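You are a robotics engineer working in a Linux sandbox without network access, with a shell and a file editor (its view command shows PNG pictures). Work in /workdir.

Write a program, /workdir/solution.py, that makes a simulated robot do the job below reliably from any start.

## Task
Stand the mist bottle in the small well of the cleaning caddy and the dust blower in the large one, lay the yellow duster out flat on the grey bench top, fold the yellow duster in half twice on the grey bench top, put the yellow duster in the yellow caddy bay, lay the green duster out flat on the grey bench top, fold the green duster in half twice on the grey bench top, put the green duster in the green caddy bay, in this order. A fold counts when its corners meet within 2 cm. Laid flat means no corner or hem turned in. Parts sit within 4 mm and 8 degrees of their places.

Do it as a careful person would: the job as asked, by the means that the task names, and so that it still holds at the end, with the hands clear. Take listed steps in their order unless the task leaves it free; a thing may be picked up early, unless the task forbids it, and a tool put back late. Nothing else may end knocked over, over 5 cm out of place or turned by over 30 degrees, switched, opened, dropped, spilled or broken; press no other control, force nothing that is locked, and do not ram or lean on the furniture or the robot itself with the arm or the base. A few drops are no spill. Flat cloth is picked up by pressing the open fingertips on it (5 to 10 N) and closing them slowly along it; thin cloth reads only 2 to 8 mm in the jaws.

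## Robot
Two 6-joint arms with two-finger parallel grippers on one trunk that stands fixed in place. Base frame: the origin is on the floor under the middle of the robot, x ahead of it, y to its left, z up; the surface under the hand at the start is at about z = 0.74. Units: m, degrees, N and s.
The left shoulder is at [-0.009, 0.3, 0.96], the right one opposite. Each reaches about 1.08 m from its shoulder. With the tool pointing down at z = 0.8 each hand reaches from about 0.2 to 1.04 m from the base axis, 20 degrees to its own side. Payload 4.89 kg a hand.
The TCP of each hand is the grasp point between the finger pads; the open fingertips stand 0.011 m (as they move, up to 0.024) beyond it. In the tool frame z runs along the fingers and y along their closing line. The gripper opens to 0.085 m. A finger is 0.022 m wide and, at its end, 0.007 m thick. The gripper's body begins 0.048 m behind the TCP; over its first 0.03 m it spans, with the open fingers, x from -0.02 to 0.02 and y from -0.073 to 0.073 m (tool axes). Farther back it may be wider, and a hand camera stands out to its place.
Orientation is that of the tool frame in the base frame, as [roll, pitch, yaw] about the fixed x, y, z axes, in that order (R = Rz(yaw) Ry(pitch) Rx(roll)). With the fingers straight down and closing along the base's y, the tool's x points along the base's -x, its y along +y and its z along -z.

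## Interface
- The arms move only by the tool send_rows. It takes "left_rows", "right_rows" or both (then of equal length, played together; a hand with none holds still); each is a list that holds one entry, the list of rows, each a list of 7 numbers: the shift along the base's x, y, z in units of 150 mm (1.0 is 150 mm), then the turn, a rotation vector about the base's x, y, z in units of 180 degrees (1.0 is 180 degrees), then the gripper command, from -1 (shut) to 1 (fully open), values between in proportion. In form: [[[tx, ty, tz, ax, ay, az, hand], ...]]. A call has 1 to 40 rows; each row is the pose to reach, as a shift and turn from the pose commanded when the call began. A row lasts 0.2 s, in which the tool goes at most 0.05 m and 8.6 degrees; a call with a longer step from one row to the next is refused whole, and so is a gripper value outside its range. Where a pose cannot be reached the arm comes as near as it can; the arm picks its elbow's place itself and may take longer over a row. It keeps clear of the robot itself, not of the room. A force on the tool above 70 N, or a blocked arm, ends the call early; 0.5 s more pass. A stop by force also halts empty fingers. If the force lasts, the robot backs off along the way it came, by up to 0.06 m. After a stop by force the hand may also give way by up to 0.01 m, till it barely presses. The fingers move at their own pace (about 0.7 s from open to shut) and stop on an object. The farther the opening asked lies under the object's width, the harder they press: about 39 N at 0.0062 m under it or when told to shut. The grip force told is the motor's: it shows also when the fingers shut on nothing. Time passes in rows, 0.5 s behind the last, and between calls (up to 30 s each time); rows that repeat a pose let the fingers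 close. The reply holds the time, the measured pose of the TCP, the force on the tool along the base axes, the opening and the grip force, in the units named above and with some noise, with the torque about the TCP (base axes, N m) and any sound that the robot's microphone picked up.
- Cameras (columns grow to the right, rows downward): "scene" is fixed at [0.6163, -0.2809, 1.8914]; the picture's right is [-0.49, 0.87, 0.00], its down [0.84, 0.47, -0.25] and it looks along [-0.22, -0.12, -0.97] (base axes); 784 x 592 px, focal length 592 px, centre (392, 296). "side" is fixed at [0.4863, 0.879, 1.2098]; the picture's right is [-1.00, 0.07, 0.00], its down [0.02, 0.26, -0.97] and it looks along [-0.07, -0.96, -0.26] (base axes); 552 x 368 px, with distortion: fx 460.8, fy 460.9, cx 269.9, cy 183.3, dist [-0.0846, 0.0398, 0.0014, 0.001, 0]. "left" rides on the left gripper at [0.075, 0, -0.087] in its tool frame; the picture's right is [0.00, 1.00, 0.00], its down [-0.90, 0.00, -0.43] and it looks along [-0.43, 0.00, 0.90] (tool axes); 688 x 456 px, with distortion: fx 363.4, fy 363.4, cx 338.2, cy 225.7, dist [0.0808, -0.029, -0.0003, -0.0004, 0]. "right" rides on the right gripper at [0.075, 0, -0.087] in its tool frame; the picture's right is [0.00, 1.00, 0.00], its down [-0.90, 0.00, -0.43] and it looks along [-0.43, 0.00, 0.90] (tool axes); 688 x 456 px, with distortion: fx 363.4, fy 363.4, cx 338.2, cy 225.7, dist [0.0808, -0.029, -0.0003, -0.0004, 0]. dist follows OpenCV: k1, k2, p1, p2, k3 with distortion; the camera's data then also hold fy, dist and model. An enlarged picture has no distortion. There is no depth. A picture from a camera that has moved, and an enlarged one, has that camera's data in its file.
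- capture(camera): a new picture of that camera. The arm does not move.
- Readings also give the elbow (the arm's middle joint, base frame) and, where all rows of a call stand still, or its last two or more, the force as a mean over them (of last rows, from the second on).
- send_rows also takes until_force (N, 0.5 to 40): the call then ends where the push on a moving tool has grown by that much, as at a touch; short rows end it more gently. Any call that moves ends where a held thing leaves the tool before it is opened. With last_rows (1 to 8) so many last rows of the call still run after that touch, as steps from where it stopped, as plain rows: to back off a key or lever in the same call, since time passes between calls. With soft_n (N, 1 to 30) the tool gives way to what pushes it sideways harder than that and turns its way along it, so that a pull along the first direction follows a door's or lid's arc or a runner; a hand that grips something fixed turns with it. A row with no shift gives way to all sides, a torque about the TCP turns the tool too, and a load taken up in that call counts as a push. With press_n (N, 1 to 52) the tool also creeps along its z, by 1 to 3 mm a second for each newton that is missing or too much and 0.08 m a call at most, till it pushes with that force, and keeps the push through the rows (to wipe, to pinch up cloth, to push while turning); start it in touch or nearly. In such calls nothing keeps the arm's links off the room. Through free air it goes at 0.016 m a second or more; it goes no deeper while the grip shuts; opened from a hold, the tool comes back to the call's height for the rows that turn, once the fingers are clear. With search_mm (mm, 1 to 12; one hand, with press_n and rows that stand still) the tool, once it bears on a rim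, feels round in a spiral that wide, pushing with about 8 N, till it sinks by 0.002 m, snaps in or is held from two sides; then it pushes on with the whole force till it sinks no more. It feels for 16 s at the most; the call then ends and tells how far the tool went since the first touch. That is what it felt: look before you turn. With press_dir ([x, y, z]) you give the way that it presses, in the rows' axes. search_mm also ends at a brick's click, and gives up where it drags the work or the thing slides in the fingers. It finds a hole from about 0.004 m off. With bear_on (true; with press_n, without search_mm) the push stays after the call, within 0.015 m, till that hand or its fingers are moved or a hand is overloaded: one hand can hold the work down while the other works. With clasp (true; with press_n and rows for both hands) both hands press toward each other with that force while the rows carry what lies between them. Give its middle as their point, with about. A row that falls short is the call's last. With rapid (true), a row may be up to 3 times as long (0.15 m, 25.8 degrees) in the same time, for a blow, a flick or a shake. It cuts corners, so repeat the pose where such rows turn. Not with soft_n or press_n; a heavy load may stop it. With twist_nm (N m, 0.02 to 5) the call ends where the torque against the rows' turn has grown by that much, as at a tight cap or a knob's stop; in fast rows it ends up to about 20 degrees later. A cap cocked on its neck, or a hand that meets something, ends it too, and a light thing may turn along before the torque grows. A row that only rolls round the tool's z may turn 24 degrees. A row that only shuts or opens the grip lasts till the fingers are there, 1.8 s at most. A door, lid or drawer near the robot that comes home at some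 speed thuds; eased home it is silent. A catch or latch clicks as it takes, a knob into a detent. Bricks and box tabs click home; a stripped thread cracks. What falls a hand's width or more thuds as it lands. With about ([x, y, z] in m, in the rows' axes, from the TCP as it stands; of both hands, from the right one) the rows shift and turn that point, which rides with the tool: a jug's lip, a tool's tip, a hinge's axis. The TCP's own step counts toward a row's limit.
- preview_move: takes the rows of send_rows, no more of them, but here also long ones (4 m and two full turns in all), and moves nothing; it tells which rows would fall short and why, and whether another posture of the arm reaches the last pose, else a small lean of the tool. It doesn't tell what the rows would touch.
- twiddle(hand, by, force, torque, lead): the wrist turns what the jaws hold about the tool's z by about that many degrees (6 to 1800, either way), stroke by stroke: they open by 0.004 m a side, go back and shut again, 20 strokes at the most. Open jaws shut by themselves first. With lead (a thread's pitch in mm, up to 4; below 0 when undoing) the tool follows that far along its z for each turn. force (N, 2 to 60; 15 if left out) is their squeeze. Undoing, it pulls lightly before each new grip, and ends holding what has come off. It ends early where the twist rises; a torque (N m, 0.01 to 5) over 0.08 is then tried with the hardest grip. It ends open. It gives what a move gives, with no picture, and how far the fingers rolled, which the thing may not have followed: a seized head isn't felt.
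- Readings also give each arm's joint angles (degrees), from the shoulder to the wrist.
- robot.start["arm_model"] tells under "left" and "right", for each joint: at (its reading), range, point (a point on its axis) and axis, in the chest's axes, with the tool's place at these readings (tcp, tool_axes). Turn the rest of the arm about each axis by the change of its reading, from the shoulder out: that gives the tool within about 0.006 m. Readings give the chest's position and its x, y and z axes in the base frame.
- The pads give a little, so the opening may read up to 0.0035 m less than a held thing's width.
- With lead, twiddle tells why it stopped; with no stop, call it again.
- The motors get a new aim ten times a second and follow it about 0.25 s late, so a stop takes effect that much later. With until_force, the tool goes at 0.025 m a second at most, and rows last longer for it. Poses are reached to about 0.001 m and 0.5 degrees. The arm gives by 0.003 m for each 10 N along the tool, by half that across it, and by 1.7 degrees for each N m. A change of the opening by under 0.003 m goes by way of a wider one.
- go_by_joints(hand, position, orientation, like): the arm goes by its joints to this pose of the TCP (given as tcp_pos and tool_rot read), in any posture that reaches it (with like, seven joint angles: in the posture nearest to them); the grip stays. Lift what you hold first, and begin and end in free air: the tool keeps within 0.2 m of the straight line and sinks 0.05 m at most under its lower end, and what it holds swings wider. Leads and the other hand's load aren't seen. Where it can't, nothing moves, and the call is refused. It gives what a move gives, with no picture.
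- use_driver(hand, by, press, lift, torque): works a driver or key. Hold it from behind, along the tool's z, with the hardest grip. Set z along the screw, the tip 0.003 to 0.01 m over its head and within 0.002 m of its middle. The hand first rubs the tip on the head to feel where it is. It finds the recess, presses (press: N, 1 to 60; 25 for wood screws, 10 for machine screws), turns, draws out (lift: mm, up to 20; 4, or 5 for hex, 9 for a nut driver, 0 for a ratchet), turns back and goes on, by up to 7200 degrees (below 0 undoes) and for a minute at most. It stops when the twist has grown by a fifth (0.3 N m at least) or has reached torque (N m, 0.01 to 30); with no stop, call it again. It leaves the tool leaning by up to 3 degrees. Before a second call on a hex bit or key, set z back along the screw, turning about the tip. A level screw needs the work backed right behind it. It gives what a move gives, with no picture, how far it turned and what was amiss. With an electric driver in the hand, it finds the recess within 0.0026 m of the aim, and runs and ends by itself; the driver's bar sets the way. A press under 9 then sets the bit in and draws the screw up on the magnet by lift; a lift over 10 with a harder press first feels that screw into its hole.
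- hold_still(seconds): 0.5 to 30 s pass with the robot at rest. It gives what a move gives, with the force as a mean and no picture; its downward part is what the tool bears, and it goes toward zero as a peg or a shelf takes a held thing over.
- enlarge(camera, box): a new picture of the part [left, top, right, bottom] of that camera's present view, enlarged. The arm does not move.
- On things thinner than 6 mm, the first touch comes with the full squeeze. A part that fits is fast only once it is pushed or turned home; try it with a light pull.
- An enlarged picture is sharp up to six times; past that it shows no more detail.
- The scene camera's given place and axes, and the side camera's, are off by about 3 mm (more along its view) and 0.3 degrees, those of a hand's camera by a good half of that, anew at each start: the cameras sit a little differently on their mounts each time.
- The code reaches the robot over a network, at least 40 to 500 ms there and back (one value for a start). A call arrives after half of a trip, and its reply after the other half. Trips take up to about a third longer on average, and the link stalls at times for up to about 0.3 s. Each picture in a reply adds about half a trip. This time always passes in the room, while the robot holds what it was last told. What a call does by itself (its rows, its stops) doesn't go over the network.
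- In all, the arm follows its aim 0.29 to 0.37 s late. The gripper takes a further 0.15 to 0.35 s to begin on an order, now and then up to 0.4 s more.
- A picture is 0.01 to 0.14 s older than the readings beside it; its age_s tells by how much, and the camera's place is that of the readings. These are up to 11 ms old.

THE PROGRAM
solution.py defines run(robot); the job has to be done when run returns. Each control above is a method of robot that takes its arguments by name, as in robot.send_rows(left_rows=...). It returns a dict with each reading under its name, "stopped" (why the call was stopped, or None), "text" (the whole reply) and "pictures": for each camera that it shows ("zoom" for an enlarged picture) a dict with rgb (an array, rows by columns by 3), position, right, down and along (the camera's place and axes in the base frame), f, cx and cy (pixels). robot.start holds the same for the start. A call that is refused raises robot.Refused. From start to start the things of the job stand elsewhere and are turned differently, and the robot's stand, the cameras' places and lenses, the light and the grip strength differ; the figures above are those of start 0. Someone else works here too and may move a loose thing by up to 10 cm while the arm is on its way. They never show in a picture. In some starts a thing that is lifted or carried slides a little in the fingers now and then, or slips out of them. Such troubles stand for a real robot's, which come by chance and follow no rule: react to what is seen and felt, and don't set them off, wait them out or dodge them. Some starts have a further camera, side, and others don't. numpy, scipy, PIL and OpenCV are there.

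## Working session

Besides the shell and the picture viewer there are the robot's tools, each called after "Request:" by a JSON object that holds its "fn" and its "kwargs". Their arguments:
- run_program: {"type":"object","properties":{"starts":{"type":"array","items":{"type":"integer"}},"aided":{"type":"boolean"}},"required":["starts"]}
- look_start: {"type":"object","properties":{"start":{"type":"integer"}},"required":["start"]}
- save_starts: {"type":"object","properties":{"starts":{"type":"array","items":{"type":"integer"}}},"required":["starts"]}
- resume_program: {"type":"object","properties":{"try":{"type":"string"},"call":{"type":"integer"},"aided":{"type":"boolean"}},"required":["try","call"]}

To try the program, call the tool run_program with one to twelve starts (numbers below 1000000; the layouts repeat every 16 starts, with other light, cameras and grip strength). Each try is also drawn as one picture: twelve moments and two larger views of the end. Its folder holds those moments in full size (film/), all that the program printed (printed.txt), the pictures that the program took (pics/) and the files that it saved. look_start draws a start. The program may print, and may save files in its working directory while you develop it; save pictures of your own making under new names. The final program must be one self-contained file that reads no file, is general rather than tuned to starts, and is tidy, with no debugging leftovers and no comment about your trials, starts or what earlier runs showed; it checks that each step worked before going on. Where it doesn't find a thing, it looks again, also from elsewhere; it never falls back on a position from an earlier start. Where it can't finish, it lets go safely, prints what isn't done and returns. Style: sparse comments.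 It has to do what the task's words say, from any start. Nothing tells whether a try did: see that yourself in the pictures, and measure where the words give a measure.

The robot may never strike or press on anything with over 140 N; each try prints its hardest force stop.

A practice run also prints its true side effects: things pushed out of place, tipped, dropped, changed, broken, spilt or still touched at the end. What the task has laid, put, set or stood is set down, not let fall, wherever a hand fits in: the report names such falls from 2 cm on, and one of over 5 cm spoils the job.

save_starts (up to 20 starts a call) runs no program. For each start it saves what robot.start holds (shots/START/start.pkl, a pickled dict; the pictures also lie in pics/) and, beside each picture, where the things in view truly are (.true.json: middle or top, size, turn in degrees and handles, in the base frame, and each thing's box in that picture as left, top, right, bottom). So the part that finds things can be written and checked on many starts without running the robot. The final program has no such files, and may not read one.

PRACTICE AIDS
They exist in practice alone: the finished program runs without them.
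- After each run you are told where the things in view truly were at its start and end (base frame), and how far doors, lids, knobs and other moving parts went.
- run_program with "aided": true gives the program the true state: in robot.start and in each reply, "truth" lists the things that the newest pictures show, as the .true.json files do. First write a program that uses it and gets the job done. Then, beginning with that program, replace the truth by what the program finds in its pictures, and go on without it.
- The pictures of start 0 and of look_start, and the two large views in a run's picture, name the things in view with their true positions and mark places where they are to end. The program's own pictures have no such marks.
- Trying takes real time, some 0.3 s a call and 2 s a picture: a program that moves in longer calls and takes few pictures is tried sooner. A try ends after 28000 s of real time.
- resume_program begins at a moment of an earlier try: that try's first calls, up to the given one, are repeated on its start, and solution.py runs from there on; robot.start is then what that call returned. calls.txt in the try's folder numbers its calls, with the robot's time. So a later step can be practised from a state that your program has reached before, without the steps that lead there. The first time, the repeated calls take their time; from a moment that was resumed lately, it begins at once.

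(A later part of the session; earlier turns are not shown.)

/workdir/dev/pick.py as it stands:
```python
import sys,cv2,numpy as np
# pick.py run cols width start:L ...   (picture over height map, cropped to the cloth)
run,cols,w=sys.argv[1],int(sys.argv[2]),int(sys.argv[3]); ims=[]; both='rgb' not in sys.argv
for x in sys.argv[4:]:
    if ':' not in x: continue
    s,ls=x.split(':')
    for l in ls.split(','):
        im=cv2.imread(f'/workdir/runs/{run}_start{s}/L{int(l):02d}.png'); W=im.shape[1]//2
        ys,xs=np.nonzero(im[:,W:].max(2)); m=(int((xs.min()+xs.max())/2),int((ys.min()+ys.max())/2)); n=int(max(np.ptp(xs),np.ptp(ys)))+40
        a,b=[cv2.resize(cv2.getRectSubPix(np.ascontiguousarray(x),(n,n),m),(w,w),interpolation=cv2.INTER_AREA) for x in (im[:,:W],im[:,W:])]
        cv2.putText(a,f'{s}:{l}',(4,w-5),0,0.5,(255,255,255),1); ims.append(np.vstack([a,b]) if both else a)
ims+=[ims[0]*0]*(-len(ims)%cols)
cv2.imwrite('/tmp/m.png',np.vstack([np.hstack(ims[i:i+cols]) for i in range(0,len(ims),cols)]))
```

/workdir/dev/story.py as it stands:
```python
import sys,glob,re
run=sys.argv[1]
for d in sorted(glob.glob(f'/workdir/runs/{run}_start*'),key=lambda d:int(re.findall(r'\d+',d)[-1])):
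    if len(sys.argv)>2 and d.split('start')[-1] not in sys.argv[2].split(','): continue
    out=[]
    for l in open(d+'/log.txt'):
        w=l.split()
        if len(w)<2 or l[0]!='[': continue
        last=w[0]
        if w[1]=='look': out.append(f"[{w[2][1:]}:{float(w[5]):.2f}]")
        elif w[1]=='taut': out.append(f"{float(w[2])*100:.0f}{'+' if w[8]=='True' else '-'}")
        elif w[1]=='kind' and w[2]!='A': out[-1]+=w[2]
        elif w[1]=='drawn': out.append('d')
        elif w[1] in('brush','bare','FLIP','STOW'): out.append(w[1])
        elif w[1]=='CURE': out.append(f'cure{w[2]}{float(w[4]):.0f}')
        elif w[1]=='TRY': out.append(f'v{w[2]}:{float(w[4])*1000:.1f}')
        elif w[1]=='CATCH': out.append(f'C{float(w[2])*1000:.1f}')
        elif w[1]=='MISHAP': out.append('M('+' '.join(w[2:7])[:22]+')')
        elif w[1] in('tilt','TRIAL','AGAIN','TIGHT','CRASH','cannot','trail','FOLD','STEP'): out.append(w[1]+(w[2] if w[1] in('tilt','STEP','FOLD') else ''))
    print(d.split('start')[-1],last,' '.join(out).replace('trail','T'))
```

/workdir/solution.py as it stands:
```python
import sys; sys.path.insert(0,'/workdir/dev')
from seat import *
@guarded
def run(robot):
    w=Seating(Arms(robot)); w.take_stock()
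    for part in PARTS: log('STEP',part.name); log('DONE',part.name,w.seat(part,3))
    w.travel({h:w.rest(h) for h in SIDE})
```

View /tmp/m1.png

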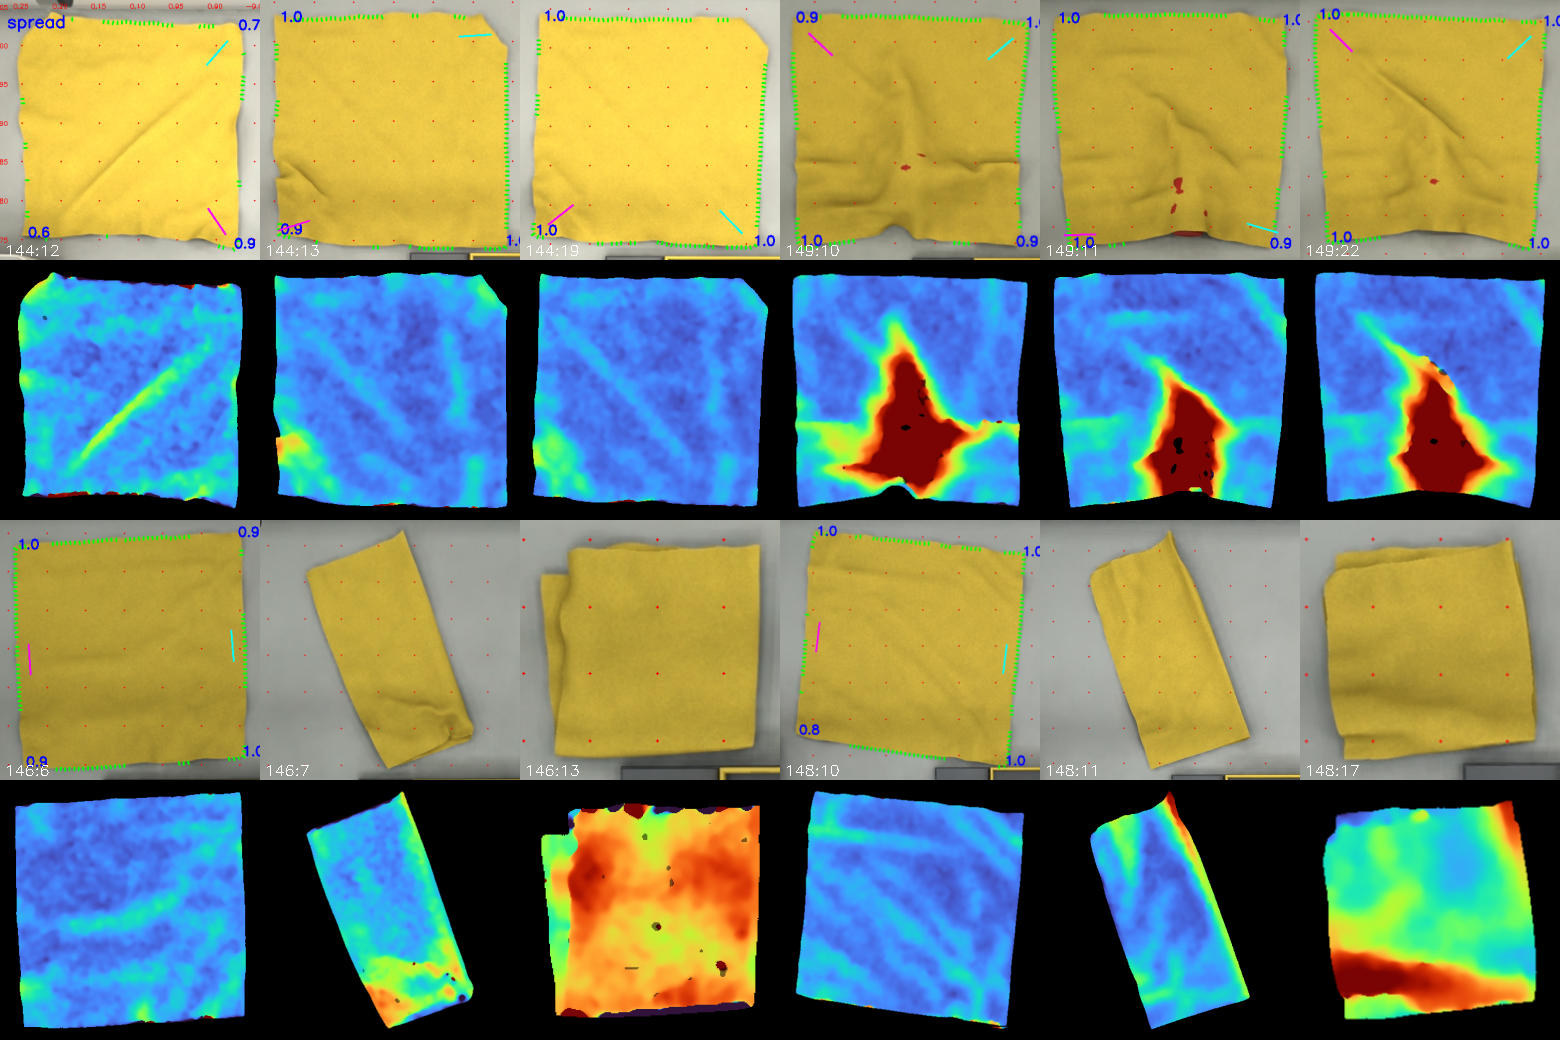

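View /tmp/m.png

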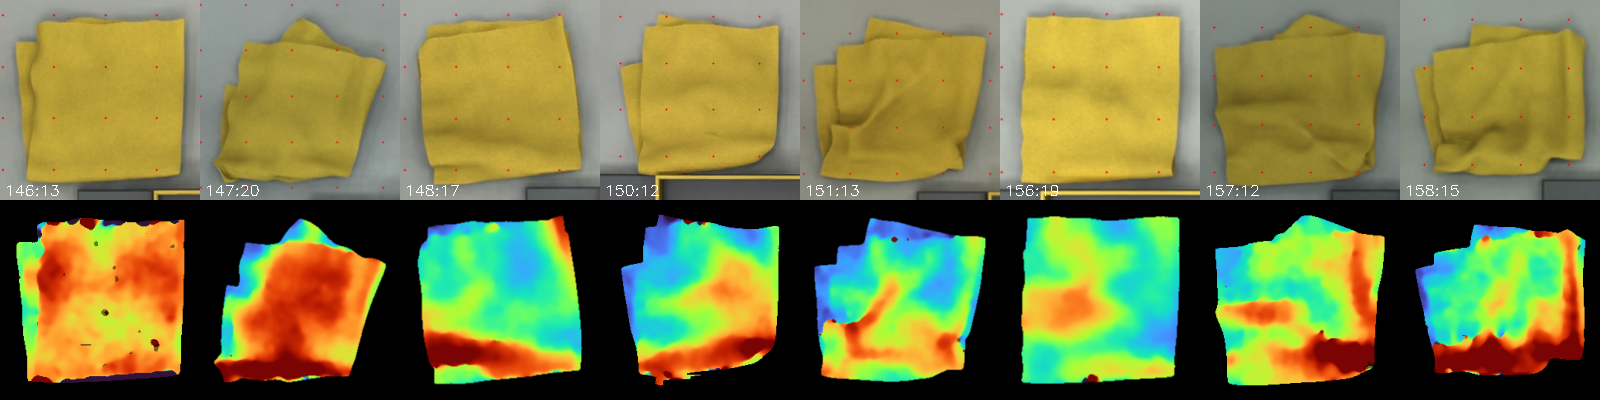

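```bash
cd /workdir; python3 dev/story.py 019 | cut -c1-520; python3 dev/story.py 018 | cut -c1-420; diff dev/cloth_018.py dev/cloth.py | grep '^<' | tail -60 | cut -c1-220
```

```text
112 [802|1913|c306] STEPyellow [01:0.20] T [02:0.18] 10+ [03:0.18] 17+ [04:0.21] T [05:0.25] 13+ [06:0.40] 21- [07:0.42] 19- [08:0.71] 19+ [09:0.95] d d [10:0.97] FOLD1 tilt20 [11:0.50] bare [12:0.50] tilt25 C1.8 [13:0.48] bare [14:0.48] tilt25 C3.0 [15:0.25] STOW [16:0.24] STEPyellow [17:0.23] T [18:0.37] 18+ [19:0.39] 19- [20:0.43] T [21:0.34] 19- [22:0.34] 15-
114 [1003|2109|c460] STEPyellow [01:0.20] M(the cloth is not in) [02:0.22] T [03:0.19] 14- [04:0.25] 20- [05:0.80] d d [06:0.97] d [07:0.96] FOLD1 tilt20 [08:0.50] bare [09:0.50] tilt25 C2.4 [10:0.47] bare [11:0.48] tilt25 C2.3 [12:0.48] bare [13:0.48] tilt25 C2.5 [14:0.32] STOW [15:0.29] STEPyellow [16:0.29] T [17:0.33] 16+ [18:0.38] 19- [19:0.55] 20+ [20:0.92] d d [21:0.94] cannot brush [22:0.86] brush [23:0.91] FLIP M(stopped in row 3 (left) [24:0.88] cannot d d [25:0.96] cannot brush [26:0.86] brush [27:0.91] d
115 [936|1985|c476] STEPyellow [01:0.20] T [02:0.23] 17- [03:0.31] 30+ [04:0.31] 18- [05:0.63] 17- [06:0.66] 19- [07:0.92] d d [08:0.94] d d [09:0.97] brush [10:0.90] brush [11:0.94] FLIP 20- [12:0.70] 20- [13:0.94] d d [14:0.95] brush [15:0.94] brush [16:0.93] FLIP 20- [17:0.72] 20- [18:0.95] brush [19:0.91] brush [20:0.92] FLIP 21- [21:0.70] 20- [22:0.96] brush [23:0.88] brush [24:0.89] FLIP 20- [25:0.71] 19- [26:0.93] d M(stopped in row 6 (left) M(stopped in row 2 (left) M(stopped in row 2 (left) M(stopped in ro
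116 [1028|2075|c482] STEPyellow [01:0.21] T [02:0.17] 32+ [03:0.27] 17- [04:0.29] 17- [05:0.70] 18- [06:0.85] d d [07:0.90] brush [08:0.84] brush [09:0.89] FLIP 21- [10:0.74] 21- [11:0.97] cannot cannot cannot d d [12:0.94] cannot cannot cannot d d [13:0.99] FLIP M(the cloth is not in) [14:0.93] d d [15:0.96] FOLD1 tilt20 [16:0.49] bare [17:0.50] tilt25 C2.5 [18:0.48] bare [19:0.49] tilt25 C2.3 [20:0.49] bare [21:0.49] tilt25 C2.3 [22:0.28] STOW [23:0.27] STEPyellow [24:0.27] T [25:0.58] 23+ [26:0.78] 21- [27:0.96]
124 [343|768|c152] STEPyellow [01:0.20] T [02:0.23] 6- [03:0.46] 21- [04:0.92] d d [05:0.99] FOLD1 tilt20 [06:0.52] bare [07:0.52] tilt15 C2.3 [08:0.51] bare [09:0.51] tilt15 C2.5 [10:0.50] bare [11:0.50] tilt15 C3.1 [12:0.26] CRASH
125 [804|2000|c384] STEPyellow [01:0.19] T [02:0.24] 15- [03:0.34] 14- [04:0.45] 23- [05:0.93] d d [06:0.96] d [07:0.99] FOLD1 tilt20 [08:0.50] bare [09:0.50] tilt25 C3.6 [10:0.27] STOW [11:0.25] STEPyellow [12:0.26] T [13:0.24] 9- [14:0.24] 7+ [15:0.23] T [16:0.31] 5- TIGHT [17:0.22] 11+ [18:0.18] T [19:0.49] 19+ [20:0.43] 19+ [21:0.88] d d [22:0.93] brush [23:0.89] brush [24:0.92] FLIP 19- [25:0.73] 20- [26:0.95] brush [27:0.93] brush [28:0.93] FLIP 38-
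126 [840|1909|c375] STEPyellow [01:0.20] T [02:0.36] 23- [03:0.51] 17+ [04:0.78] 21- [05:0.98] brush [06:0.90] brush [07:0.94] FLIP 21- [08:0.73] 19- [09:0.96] brush [10:0.85] cannot d d [11:0.93] brush [12:0.93] d [13:0.96] FOLD1 tilt20 [14:0.54] bare [15:0.54] tilt25 C1.8 [16:0.53] bare [17:0.53] tilt25 C2.9 [18:0.53] bare [19:0.53] tilt25 C2.2 [20:0.28] STOW [21:0.28] STEPyellow [22:0.28] T [23:0.36] 6+ [24:0.30] 5- [25:0.25] T [26:0.25] 8+ [27:0.37] 22- [28:0.35] M(the cloth is not in) [29:0.34] T
128 [799|1630|c379] STEPyellow [01:0.20] T [02:0.33] 21- [03:0.93] d [04:0.97] cannot brush [05:0.92] d [06:0.96] cannot cannot cannot d [07:0.97] FLIP 20- [08:0.67] M(the cloth is not in) [09:0.62] 18- [10:0.95] brush [11:0.94] brush [12:0.93] FLIP 19- [13:0.69] 20- [14:0.96] brush [15:0.94] brush [16:0.94] FLIP 20- [17:0.71] 20- [18:0.98] brush [19:0.94] brush [20:0.93] FLIP 20- [21:0.68] 20- [22:0.96] cannot brush [23:0.93] d [24:0.96] FOLD2 tilt20 [25:0.49] bare [26:0.49] tilt25 C2.1 [27:0.48] bare [28:0.48] ti
130 [834|1934|c363] STEPyellow [01:0.20] T [02:0.32] 15- [03:0.54] 21+ [04:0.95] d d [05:1.00] FOLD2 tilt20 [06:0.53] bare [07:0.52] tilt25 C4.0 [08:0.27] STOW [09:0.25] STEPyellow [10:0.25] T [11:0.21] 10+ [12:0.19] 6+ [13:0.19] T [14:0.24] 8- [15:0.23] 18+ [16:0.20] T [17:0.32] 13- [18:0.56] 15- [19:0.61] 19+ [20:0.94] d d [21:0.97] cannot brush [22:0.93] brush [23:0.93] FLIP 21- TIGHT [24:0.70] 20- [25:0.96] brush [26:0.90] brush [27:0.95] FLIP 21- M(the cloth is not in) T
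131 [1116|2100|c465] STEPyellow [01:0.20] T [02:0.31] 27- [03:0.46] 21+ [04:0.93] d d [05:0.98] d [06:0.99] d [07:0.98] 21- [08:0.97] d [09:0.98] d [10:0.97] d [11:0.97] d [12:0.96] d [13:0.94] brush [14:0.92] brush [15:0.94] 19- [16:0.93] d d [17:0.97] d [18:0.98] d [19:0.99] d [20:0.98] d [21:0.98] FOLD2 tilt20 [22:0.50] bare [23:0.50] tilt25 C2.6 [24:0.49] bare [25:0.49] tilt25 C3.9 [26:0.27] STOW [27:0.24] STEPyellow [28:0.24] T [29:0.35] 19+ [30:0.43] 24- [31:0.87] d d [32:0.94] d d [33:1.00] FOLD0 tilt20 [34:
140 [517|1228|c230] STEPyellow [01:0.20] T [02:0.20] 25+ [03:0.32] 14+ [04:0.30] 14+ [05:0.73] M(the cloth is not in) [06:0.68] 19- [07:0.53] T [08:0.48] 17- [09:0.85] d d [10:0.89] d [11:1.00] FOLD2 tilt20 [12:0.52] bare [13:0.51] tilt15 C2.8 [14:0.49] bare [15:0.50] tilt15 C2.5 [16:0.47] bare [17:0.47] tilt15 C1.3 [18:0.26] CRASH
141 [879|2025|c407] STEPyellow [01:0.20] T [02:0.23] 21+ [03:0.51] 14- [04:0.85] d [05:0.93] brush [06:0.89] brush [07:0.91] FLIP M(the cloth is not in) [08:0.86] d d [09:0.94] d [10:0.93] brush [11:0.89] d [12:0.89] d [13:0.89] d [14:0.89] 25- [15:0.99] FOLD2 tilt20 [16:0.49] bare [17:0.49] tilt25 C4.0 [18:0.25] STOW [19:0.26] STEPyellow [20:0.26] T [21:0.28] 16- [22:0.31] 20- [23:0.39] 22+ [24:0.42] 13- [25:0.70] 24- [26:0.70] 19+ [27:0.92] d d [28:0.99] FOLD0 tilt20 [29:0.48] tilt25 C4.0 [30:0.25] STOW [31:0.26]
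77 [635|2067|c265] STEPyellow [01:0.20] T [02:0.23] 11+ [03:0.24] 33- M(stopped in row 7 (left) [04:0.30] 14+ [05:0.42] 17- [06:0.42] 15- [07:0.44] T [08:0.35] 15- [09:0.38] 14- [10:0.38] T [11:0.45] 18- [12:0.43] 13- [13:0.37] T [14:0.41] 10+ [15:0.33] 10- [16:0.32] T [17:0.40] 17- [18:0.78] 18- [19:0.77] 9-
78 [796|2112|c357] STEPyellow [01:0.20] T [02:0.28] 13- [03:0.29] 21- [04:0.24] T [05:0.39] 13- [06:0.51] 13+ [07:0.73] 19- [08:0.77] 16+ [09:0.84] d d [10:0.88] [11:0.87] 20- [12:0.95] d d [13:0.93] [14:0.92] d [15:0.93] 19- [16:0.95] d [17:0.92] [18:0.91] 19- [19:0.88] d d [20:0.92] [21:0.90] 19- [22:0.92] d [23:0.93] [24:0.86] 18- [25:0.86] d d [26:0.92] [27:0.87] cannot d cannot [28:0.94] FOLD0.013 tilt14 [29:0.4
80 [647|2059|c303] STEPyellow [01:0.20] T [02:0.16] 21+ [03:0.24] 15- [04:0.41] 20- [05:0.43] 20- [06:0.54] 19+ [07:0.83] 21- [08:0.95] d d [09:0.95] d [10:1.01] FOLD0.009 tilt14 [11:0.48] tilt20 [12:0.25] STOW [13:0.30] STEPyellow [14:0.28] T [15:0.30] 19- [16:0.32] 12+ [17:0.33] T [18:0.41] 19+ [19:0.52] 17- [20:0.52] 18- [21:0.48] T [22:0.43] 12-
82 [713|1959|c303] STEPyellow [01:0.20] T [02:0.23] 35- [03:0.44] 19+ [04:0.56] 19+ [05:0.96] d [06:0.98] FOLD0.013 tilt14 [07:0.46] tilt20 [08:0.25] STOW [09:0.24] STEPyellow [10:0.24] T [11:0.38] 28- [12:0.49] 22+ [13:0.92] d d [14:0.96] [15:0.95] d [16:0.95] [17:0.94] d [18:0.96] M(stopped in row 14 (rig) T [19:0.53] 23+ [20:0.95] d d [21:0.92] [22:0.91] d d [23:0.97] FOLD0.009 tilt14 [24:0.49] tilt20 [25:0.25] ST
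83 [572|1778|c251] STEPyellow [01:0.20] T [02:0.59] 20+ [03:0.93] d d [04:1.01] FOLD0.013 tilt14 [05:0.44] tilt20 [06:0.24] STOW [07:0.28] STEPyellow [08:0.29] T [09:0.30] 11- [10:0.29] 16+ [11:0.35] 17- [12:0.49] 19- [13:0.51] 19- [14:0.52] T [15:0.58] 21- [16:0.99] FOLD0.009 tilt14 [17:0.50] tilt20 [18:0.27] STOW [19:0.32]
84 [732|2188|c289] STEPyellow [01:0.21] T [02:0.31] 17- [03:0.50] 22+ [04:0.58] 17- [05:0.88] d M(stopped in row 11 (rig) [06:0.88] d [07:0.97] FOLD0.009 tilt14 [08:0.45] tilt20 [09:0.25] STOW [10:0.29] STEPyellow [11:0.30] T [12:0.21] 11- [13:0.21] 4+ [14:0.17] T [15:0.16] 9- [16:0.29] 19+ [17:0.50] 13- [18:0.59] 18- [19:0.89] d d [20:0.93] d d [21:0.97] d d [22:0.95] 19-
92 [633|1841|c262] STEPyellow [01:0.20] T [02:0.44] 17+ [03:0.85] 20- [04:0.98] d [05:1.01] FOLD0.009 tilt14 [06:0.51] tilt20 [07:0.28] STOW [08:0.31] STEPyellow [09:0.31] T [10:0.38] 8+ [11:0.36] 27- [12:0.46] 20+ [13:0.93] d [14:0.99] [15:0.96] 18- [16:0.90] d d [17:0.98] d [18:0.99] FOLD0.013 tilt14 [19:0.49] tilt20 [20:0.25] STOW [21:0.30]
93 [682|2050|c313] STEPyellow [01:0.20] T [02:0.25] 17+ [03:0.30] 16- [04:0.67] 21- [05:0.97] FOLD0.009 tilt14 [06:0.50] tilt20 [07:0.24] STOW [08:0.30] STEPyellow [09:0.30] T [10:0.32] 6- TIGHT [11:0.26] 6+ [12:0.23] T [13:0.55] 24+ [14:0.55] 17- [15:0.86] d d [16:0.89] M(out of reach left [0.6) [17:0.87] d [18:0.83] 20- [19:0.89] d d [20:0.88] [21:0.86] 24+ [22:0.89] cannot d d [23:0.87] [24:0.85] 21+ [25:0.82] 20-
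96 [590|2022|c267] STEPyellow [01:0.21] T [02:0.23] 13+ M(stopped in row 6 (righ) T [03:0.39] 20- [04:0.49] 17- [05:0.95] d d [06:1.00] FOLD0.009 tilt14 [07:0.48] tilt20 [08:0.24] STOW [09:0.23] STEPyellow [10:0.22] T [11:0.20] 6+ [12:0.23] 4- [13:0.41] 22- [14:0.43] 22- [15:0.44] T [16:0.40] 18- [17:0.40] 16- [18:0.31] T [19:0.42] 18+
98 [708|1825|c320] STEPyellow [01:0.20] T [02:0.41] 14+ [03:0.27] 11+ [04:0.41] T [05:0.59] 19+ [06:0.97] d TIGHT [07:0.92] M(out of reach left [0.6) [08:0.91] d d [09:0.94] [10:0.93] d d [11:0.98] 19+ [12:0.96] d d [13:0.96] [14:0.94] 19+ [15:0.96] d [16:0.91] [17:0.90] 19+ [18:0.91] d d [19:0.96] [20:0.94] 19+ [21:0.98] d [22:0.93] [23:0.91] 18+ [24:0.95] d d [25:0.96] FOLD0.013 tilt14 [26:0.44] tilt20 [27:0.23] ST
99 [628|2010|c276] STEPyellow [01:0.20] T [02:0.23] 15- [03:0.32] 20+ [04:0.37] 13- [05:0.68] 20- [06:0.93] d d [07:0.96] d [08:0.97] FOLD0.013 tilt14 [09:0.48] tilt20 [10:0.24] STOW [11:0.28] STEPyellow [12:0.29] T [13:0.19] 11+ [14:0.46] M(stopped in row 14 (rig) [15:0.20] 13- [16:0.31] T [17:0.34] 21- [18:0.30] 20- [19:0.34] T [20:0.45] 23+ [21:0.48] 21+
108 [662|2063|c311] STEPyellow [01:0.20] T [02:0.36] 22+ [03:0.93] d [04:0.99] FOLD0.009 tilt14 [05:0.50] tilt20 [06:0.26] STOW [07:0.24] STEPyellow [08:0.24] T [09:0.21] 7- [10:0.20] 4- [11:0.19] T [12:0.23] 5+ TIGHT [13:0.25] 16- [14:0.37] 21+ [15:0.48] 21+ [16:0.49] 21+ [17:0.50] T [18:0.45] 19- [19:0.89] d d [20:0.94] [21:0.93] d d [22:0.98] [23:0.95] d [24:0.95] 20+
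<             if self.clearance({h: [(start[h][0] + slide[h],)] for h in plan}, start) > 0 and self.route(above)[0] > 0:
<                 self.press(plan, force, press_dir=[0, 0, -1])
<                 a.move({h: [(a.pos(h) + slide[h],)] for h in plan}, speed=0.025, press_n=force, press_dir=[0, 0, -1])
<                 log('drawn' if len(plan) == 2 else 'rub', slides, *[state(a, h) for h in plan])  #D
<         ends = np.array([v.tips[k] + unit(v.square.mean(0) - v.square[k]) * max(0.01, 0.018 - v.blunt[k]) for k in pair])
<         x = (ends + slides)[:, 0]
<         return self.stroke(v, ends, slides, 4 if v.blunt[pair,].max() < 0.008 else 10)
<     def smooth(self, v, rub):
<         """Roll out a corner that is turned under, or draw the corners apart."""
<         k = int(np.argmax(v.blunt))
<         if rub and v.blunt[k] > 0.008:
<             inward = unit(v.square.mean(0) - v.square[k])
<             return self.stroke(v, [v.tips[k] + inward * 0.01], [inward * 0.035], 15)
<         strokes, rounds, idle, best, width = 0, 0, 0, 0.0, 0.0
<                 if v.flat(np.clip(rounds / 12 - 0.2, 0, 1)):
<                     if strokes < (2 if v.wavy > 0.022 else 5):
<                         strokes, rounds = strokes + 1, rounds + 1
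<                         if self.smooth(v, strokes in (2, 4)):
<                     k = np.argmax(v.blunt)
<                     v.corners.update({i: 1.5 for i in v.corners if v.blunt[k] > 0.008 and norm(v.xy[i] - v.tips[k]) < 0.03})
<                 strokes, best = 0, max(best, v.share)
<                 width = self.shake_out(v, 0 if stuck else widest)
<                 if not width:
<     def laying(self, plan, spin, spine, ahead, length, tilt, z=TOP, drag=0.0):
<         hung = at(spine - ahead * (length + 0.02 + drag), z + length + 0.015)
<         steps = [(at(middle, TOP + length + 0.015), 0, 0), ((at(middle, hung[2]) + hung) / 2, 0.5, 0), (hung, 1, 0),
<                  (at(spine - ahead * (length + 0.01), z + length - 0.02 - drag / 4), 1, 0),
<     def lay(self, steps, ahead, tilt):
<         self.carry(steps[0], speed=0.1)
<         for h in steps[0]: log('hung', state(a, h))  #D
<         self.carry(*steps[1:], speed=0.1)
<         for h in steps[0]: log('laid', state(a, h))  #D
<         lift = np.sin(np.radians(tilt))
<         a.move({h: [(a.pos(h) + UP * 0.012 * lift, None, jaw(0.028))] for h in steps[0]}, speed=0.1)
<         a.move({h: [(a.pos(h) - a.rot(h)[:, 2] * 0.04 + UP * 0.01,)] for h in steps[0]}, speed=0.1)
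<     def fold(self, v, spots, across, spine, ahead, tilt, drag, opening=0.04):
<         """Pinch both ends of a line over the cloth, and lay that line down as the spine, what lay across now underneath."""
<         for (cost, plan), part in itertools.product(itertools.islice(self.plans([[s] for s in spots], opening), 30), (1, 0.6, 0.2)):
<             steps = self.laying(plan, spin, spine, ahead, SIZE / 2 - opening / 2, tilt * part, drag=drag)
<             bent = max(degrees(step[h][1] @ (turn(UP, spin * f) @ s.R).T) for step, f in zip(steps, (0, 0.5, 1, 1)) for h, s in plan.items())
<                 options.append((cost + bent / 15 - part, plan, steps, tilt * part))
<         for _, plan, steps, tilt in sorted(options, key=lambda option: option[0]):
<                 self.mark(v, 'fold', plan); log('tilt', tilt, _, {h: (s.yaw, s.lean, s.shift) for h, s in plan.items()})  #D
<                 self.pinch(plan, opening, force=9)
<                 return self.lay(steps, ahead, tilt)
<     def first_fold(self, v, proud):
<         k = v.facing(way(10))
<         spine = vec(self.near + 0.17, self.mid + 0.03, 0) + way(SKEW) * 0.068
<         self.fold(v, [Spot(p - across * proud / 2, across, 0, 0) for p in ends], across, spine, way(SKEW), 14, 0.04)
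< 
<     def second_fold(self, v):
<         k = v.facing(way(SKEW))
<         spots = [Spot(spine - u * 0.011, across, 0, 0), Spot(edge + u * 0.012, across, 0, 0, u * 0.33)]
<         self.fold(v, spots, across, vec(self.near + 0.2, self.mid - 0.02, 0), way(SKEW - 90), P['tilt2'], 0.06)
<         k = v.facing(way(SKEW - 90))
<         stance = self.stances('right', [Spot(v.halfway(k, 0.02), inner)], opening, FELT + 0.006)[0]
<         self.mark(v, 'stow', {'right': stance})  #D
<         self.pinch({'right': stance}, opening, FELT + 0.006, force=9)
<         plan, ahead = {'right': stance._replace(middle=self.tips('right') * XY)}, vec(0, -1, 0)
<         self.lay(self.laying(plan, wrap(90 - heading(inner)), bay + ahead * 0.045, ahead, 0.115, 0, TOP + 0.01, 0.0), ahead, 0)
```

```bash
cd /workdir; python3 dev/pick.py 019 10 170 112:15,16 114:14,15 116:22,23 125:10,11 126:20,21 130:8,9 131:26,27 141:18,19,30,31 124:12 140:18; cp /tmp/m.png /tmp/m1.png;  python3 dev/pick.py 018 10 170 80:12,13 82:8,9 83:6,7,18,19 84:9,10 92:7,8,20,21 93:7,8 96:8,9 108:6,7; python3 -c "
import cv2,numpy as np
cv2.imwrite('/tmp/m.png',np.vstack([cv2.imread('/tmp/m1.png'),cv2.imread('/tmp/m.png')]))"
```

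```text
(no output)
```

View /tmp/m.png

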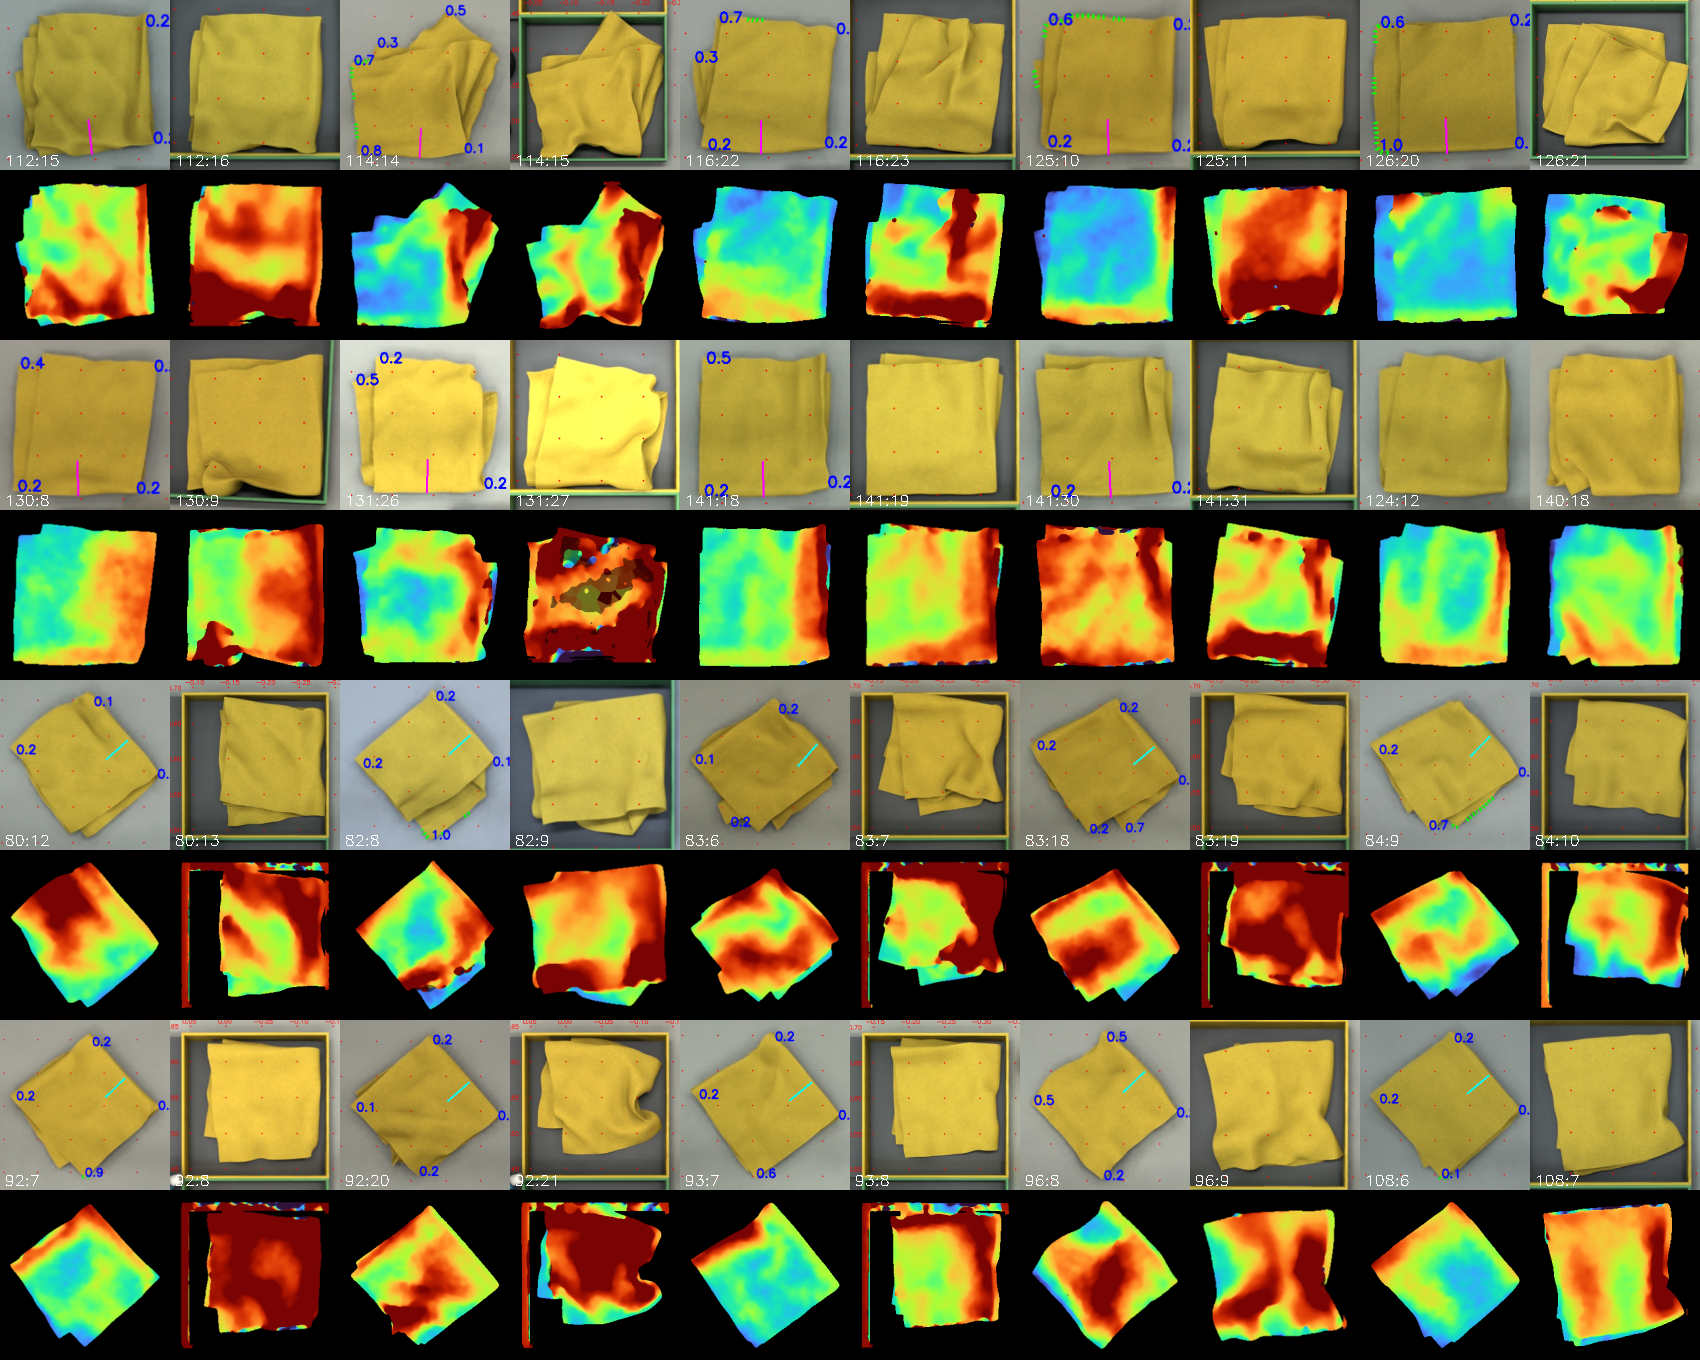

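```bash
cd /workdir; ls runs/020_start146 | grep -v '^L'; cat runs/020_start146/solution.py 2>/dev/null | head -70; grep -h TRY runs/020*/log.txt | awk '{a[$3]=a[$3]" "int($5*10000)/10; n[$3]=$0} END{for(k in a) print k, a[k]}' | sort; grep -h TRY runs/020_start146/log.txt | cut -c1-200
```

```text
E07.png
F13.png
T0_v1_4.5.png
T1_v6_3.0.png
T2_v3_4.2.png
T3_v4_4.0.png
T4_v7_2.7.png
T5_v2_8.5.png
T6_v0_10.3.png
T7_v5_8.1.png
calls.txt
film
film.png
log.txt
pics
printed.txt
solution.py
import sys; sys.path.insert(0,'/workdir/dev')
from cloth import *
import cloth
def shot(a,h,name,c,half):
    p=a.zoom(h,[c+vec(x,y,0)*half for x in(-1,1) for y in(-1,1)]); save(name+'.png',p.rgb)
def aim(target,dist,yaw,pitch):
    R=down(yaw,pitch-25.5); along=R@unit(vec(-.43,0,.9))
    return target-along*dist-R@vec(.075,0,-.087),R,1.0
def close(w,name,c,dist,yaw,pitch,half):
    try: w.travel({'left':[aim(c,dist,yaw,pitch)],'right':w.rest('right')},hold=2)
    except Mishap as e: log('noview',e)
    shot(w.a,'left',f'{name}{w.n:02d}',c,half)
def single(w,spot,o):
    for _,plan in itertools.islice(w.plans([[spot]],o),8):
        if w.route(w.above(plan,o))[0]>0: return plan,next(iter(plan))
    raise Mishap('cannot')
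def cure(w,v,k,kind,name):
    a=w.a; out=unit(v.square[k]-v.square.mean(0)); t=v.tips[k]; side=cross(out,UP)
    if kind in 'ABE':
        p=t-out*{'A':0.016,'B':0.006,'E':0.004}[kind]
        plan,h=single(w,Spot(p,out if abs(out[1])>abs(out[0]) else side),0.0)
        w.travel(w.above(plan,0.0))
        w.press([h],25,press_dir=[0,0,-1]); p0,R0,_=a.pose(h); q=w.tips(h)
        if kind=='B':
            pts=[(p0+d*0.006,) for d in (out,side,-out,-side,out,side,-out,0*out)]
        else: pts=[(p0+out*(0.02 if kind=='A' else -0.025),)]
        a.move({h:pts},speed=0.025,press_n=25,press_dir=[0,0,-1])
        a.move({h:[(a.pos(h)+UP*0.03,),(None,None,jaw(0.05))]})
    else:
        o=0.045
        plan,h=single(w,Spot(t-out*0.012,-out,0,-0.0) if kind=='C' else Spot(t-out*0.013,side,0,0),o)
        w.pinch(plan,o,force=9); log('w',a.width(h))
        a.move({h:[(a.pos(h)+UP*0.025+out*0.01,),(None,None,jaw(0.05))]},speed=0.08,hold=2)
    shot(a,h,name,at(t,TOP+0.005),0.03)
VAR=[('a',.04,9,0,.013),('a',.07,9,0,.013),('a',.04,22,0,.013),('a',.07,22,24,.009),('a',.07,4,0,.013),('p',.06,9,0,.008),('p',.05,9,0,.035),('a',.055,9,16,.002)]
@guarded
def run(robot):
    w,T=setup(robot); a=w.a; P['limit']=1100; P['tilt2']=25; rng=np.random.default_rng(start_no()); fake=os.environ.get('FAKE')
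    colour='yellow'; place=np.array(T[colour+' duster']['centre']); log('STEP',colour)
    for _ in range(3):
        try: w.fetch(colour,place); break
        except Mishap as e: log('MISHAP',e); w.let_go()
    cloth.KEEN=0
    v=w.flatten(colour)
    if not v: return
    for i,kind in enumerate(rng.permutation(list('ABCDE'))):
        k=int(np.argmin(v.keen))
        if (v.keen[k]>50 and not fake) or time.time()-T0>1150: break
        try:
            if i==0:
                plan,h=single(w,Spot(v.tips[k],way(90)),0.05); w.travel({x:y[:1] for x,y in w.above(plan,0.05).items()},hold=2); shot(a,h,f'K{w.n:02d}_0',at(v.tips[k],TOP+0.005),0.03)
            log('CURE',kind,k,v.keen[k]); cure(w,v,k,kind,f'K{w.n:02d}_{kind}')
        except Mishap as e: log('MISHAP',e); w.let_go()
        v=w.look(colour)
    if not v.flat(0.3):
        P['limit']=1400; v=w.flatten(colour)
        if not v: return
    log('FOLD',0)
    w.first_fold(v,0.0); v=w.look(colour)
    close(w,'E',v.halfway(v.facing(-SKEW),0)+UP*TOP,0.33,-71,50,0.11)
    for i,n in enumerate(rng.permutation(len(VAR))):
        if time.time()-T0>1650: break
        kind,o,F,lean,inset=VAR[n]; k=v.facing(-SKEW); along=unit(v.quad[(k+1)%4]-v.quad[k]); u=cross(UP,along)
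        p=v.halfway(k,0)+along*(0.065,-0.055)[i%2]; rim=v.xy[np.argmin(np.linalg.norm(v.xy-p,axis=1))]; p=rim+u*inset
        if kind=='a': s=Stance(0,p,along,0,heading(u),lean,down(heading(u),lean),None)
        else:
            yaw=heading(u)+90; lean=next((l for l in range(0,41,8) if stretch('left',touching(p,down(yaw,l),o)+UP*0.04,down(yaw,l))[0]<0.8),40); s=Stance(0,p,u,0,yaw,lean,down(yaw,lean),None)
        try:
            if stretch('left',touching(p,s.R,o)+UP*0.02,s.R)[0]>0.812: raise Mishap('far')
            w.pinch({'left':s},o,force=F); w0=a.width('left'); q=at(a.pos('left'),touching(p,s.R,0)[2])
0  10.3 3.2 1.9 2.3 2.5 2.3 2.8 2.8
1  4.5 4.1 3.9 3.5 6.3 3.5 10.1 3.7
2  8.5 5.2 3 3.2 3.6 3.6 3.2
3  4.2 84.8 2.1 82.3 2.5 65.9 87.8 2.8
4  4 3.9 3.7 3.2 4.5 3.7
5  8.1 8.5 2.3 2.5 1.8 2.2 2.8 2.2
6  3 3.2 6.8 3.2 2.8 3.4 8.5 7
7  2.7 2.1 1.9 2.8 9.5 1.8 2.8 3
[230|569|c94] TRY 1 0 0.0045 0.0039
[257|634|c105] TRY 6 1 0.003 0.003
[292|715|c119] TRY 3 2 0.0042 0.0042
[320|805|c131] TRY 4 3 0.004 0.004
[360|896|c146] TRY 7 4 0.0027 0.0026
[377|951|c155] TRY 2 5 0.0085 0.0074
[401|997|c168] TRY 0 6 0.0103 0.0099
[428|1075|c178] TRY 5 7 0.0081 0.0029
```

```bash
cd /workdir; grep -h -B2 -A1 "MISHAP stopped\|MISHAP out of" runs/019_start115/log.txt | head -12 | cut -c1-420; echo; grep -H "MISHAP stopped\|MISHAP out of" runs/01[89]*/log.txt runs/020*/log.txt | grep -v start115 | sed 's/runs.//; s/.log.txt//' | cut -c1-400
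```

```text
[671|1541|c347]    note: stops so far: 1
[671|1541|c347]    note: stopped in row 6 (left hand): the arm was blocked (forearm on something outside); the commanded pose is now the measured one
[671|1541|c347] MISHAP stopped in row 6 (left hand): the arm was blocked (forearm on something outside); the commanded pose is now the measured one left [0.9741, 0.1397, 0.8586] [178.1, 24.9, 98.4] F[-0.2, -0.4, -0.2] w=0.0 ff=33.3 right [0.7141, 0.0411, 0.86] [-179.8, 0.2, -170.5] F[0.6, 0.7, 1.3] w=0.0 ff=32.5
[672|1542|c348]    note: the left forearm leant on something, up to 14 N
--
[673|1543|c349]    note: stops so far: 2
[673|1543|c349]    note: stopped in row 2 (left hand): the arm was blocked; the commanded pose is now the measured one
[673|1543|c349] MISHAP stopped in row 2 (left hand): the arm was blocked; the commanded pose is now the measured one left [0.9647, 0.1414, 0.8588] [179.0, 24.5, 100.3] F[0.4, 0.4, -0.4] w=0.0398 ff=0.0 right [0.7152, 0.0386, 0.8659] [-179.8, 0.2, -170.9] F[-0.5, -1.4, 0.4] w=0.0402 ff=1.2
[675|1543|c350]    note: the left forearm leant on something, up to 12 N
--
[676|1544|c351]    note: stops so far: 3
[676|1544|c351]    note: stopped in row 2 (left hand): the arm was blocked; the commanded pose is now the measured one

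018_start77:[96|441|c36] MISHAP stopped in row 7 (left hand): the held thing left the tool; the commanded pose is now the measured one left [0.7563, 0.1183, 0.7965] [179.6, 8.0, 83.7] F[0.5, 0.0, 0.2] w=0.0 ff=23.9 right [0.7568, -0.2192, 0.7937] [-179.4, 16.2, -113.2] F[0.3, -0.3, 0.3] w=0.0039 ff=28.8
018_start82:[482|1404|c208] MISHAP stopped in row 14 (right hand): the held thing left the tool; the commanded pose is now the measured one left [0.7327, 0.0893, 1.0898] [-179.7, 7.9, -120.1] F[0.8, -1.1, -0.4] w=0.0025 ff=22.6 right [0.7369, -0.0997, 1.0887] [-180.0, 15.9, -46.0] F[-0.5, -0.2, 0.7] w=0.0 ff=19.0
018_start84:[181|663|c69] MISHAP stopped in row 11 (right hand): the force on the tool passed its limit at 70 N (the readings are from after the stop); the commanded pose is now the measured one left [0.9373, 0.1528, 0.7844] [179.6, 7.4, -178.8] F[0.1, 0.2, 1.0] w=0.0 ff=29.9 right [0.6979, -0.1102, 0.7845] [179.9, -24.0, 176.3] F[-1.5, -0.4, 1.1] w=0.0 ff=32.2
018_start93:[469|1570|c210] MISHAP out of reach left [0.6201, 0.3934, 0.9994] [-180.0, 0.0, 179.8] F[0.03, -0.21, -0.17] w=0.0848 ff=0.1 right [0.7502, -0.0985, 1.1237] [177.5, 3.0, -179.7] F[-0.71, -0.3, 0.25] w=0.0851 ff=0.1
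018_start96:[69|380|c25] MISHAP stopped in row 6 (right hand): the held thing left the tool; the commanded pose is now the measured one left [0.7415, 0.063, 0.982] [179.5, 1.6, 154.2] F[-0.7, -1.3, -0.2] w=0.0047 ff=33.2 right [0.7331, -0.0647, 0.9844] [-179.0, 16.5, -124.9] F[1.2, 0.5, -0.6] w=0.0 ff=26.4
018_start98:[203|661|c86] MISHAP out of reach left [0.6203, 0.4397, 1.0002] [-179.9, 0.3, 179.7] F[0.02, -0.52, -0.05] w=0.0851 ff=0.2 right [0.7017, -0.0537, 1.1231] [178.8, 1.2, 179.7] F[-0.9, 0.12, 0.28] w=0.085 ff=0.2
018_start99:[406|1357|c177] MISHAP stopped in row 14 (right hand): the force on the tool passed its limit at 70 N (the readings are from after the stop) (hand on the other arm); the commanded pose is now the measured one left [0.776, -0.01, 1.1008] [-175.2, 2.5, -139.1] F[0.3, 0.2, 2.6] w=0.0019 ff=35.9 right [0.7874, -0.0956, 1.0799] [-173.1, 15.0, -16.5] F[-0.1, 0.3, -2.3] w=0.0023 ff=36.9
019_start114:[665|1497|c298] MISHAP stopped in row 3 (left hand): the held thing left the tool; the commanded pose is now the measured one left [0.7674, 0.1446, 0.7751] [-179.9, -0.3, -143.4] F[1.5, 0.8, -2.8] w=0.0001 ff=16.8 right [0.7255, -0.0422, 0.7754] [-179.9, -0.1, 123.1] F[0.0, -0.2, -2.5] w=0.0025 ff=20.8
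019_start131:[1114|2093|c464] MISHAP stopped in row 3 (right hand): the force on the tool passed its limit at 70 N (the readings are from after the stop); the commanded pose is now the measured one
020_start149:[139|410|c55] MISHAP stopped in row 19 (left hand): the arm was blocked; the commanded pose is now the measured one left [0.9372, 0.2768, 0.9525] [179.5, 16.8, 137.9] F[-0.8, -0.9, 0.1] w=0.0001 ff=18.9 right [0.7456, -0.1071, 0.9494] [-179.7, 9.4, -150.4] F[-0.5, 0.3, -0.4] w=0.0001 ff=21.2
020_start149:[353|763|c164] MISHAP stopped in row 19 (left hand): the arm was blocked (forearm on something outside); the commanded pose is now the measured one left [0.9248, 0.2904, 0.9529] [-179.9, 16.4, 152.9] F[-0.4, -0.1, -0.3] w=0.0001 ff=20.8 right [0.7329, -0.1084, 0.9483] [-180.0, 8.9, -163.4] F[-0.2, 0.5, -0.6] w=0.0 ff=21.3
```

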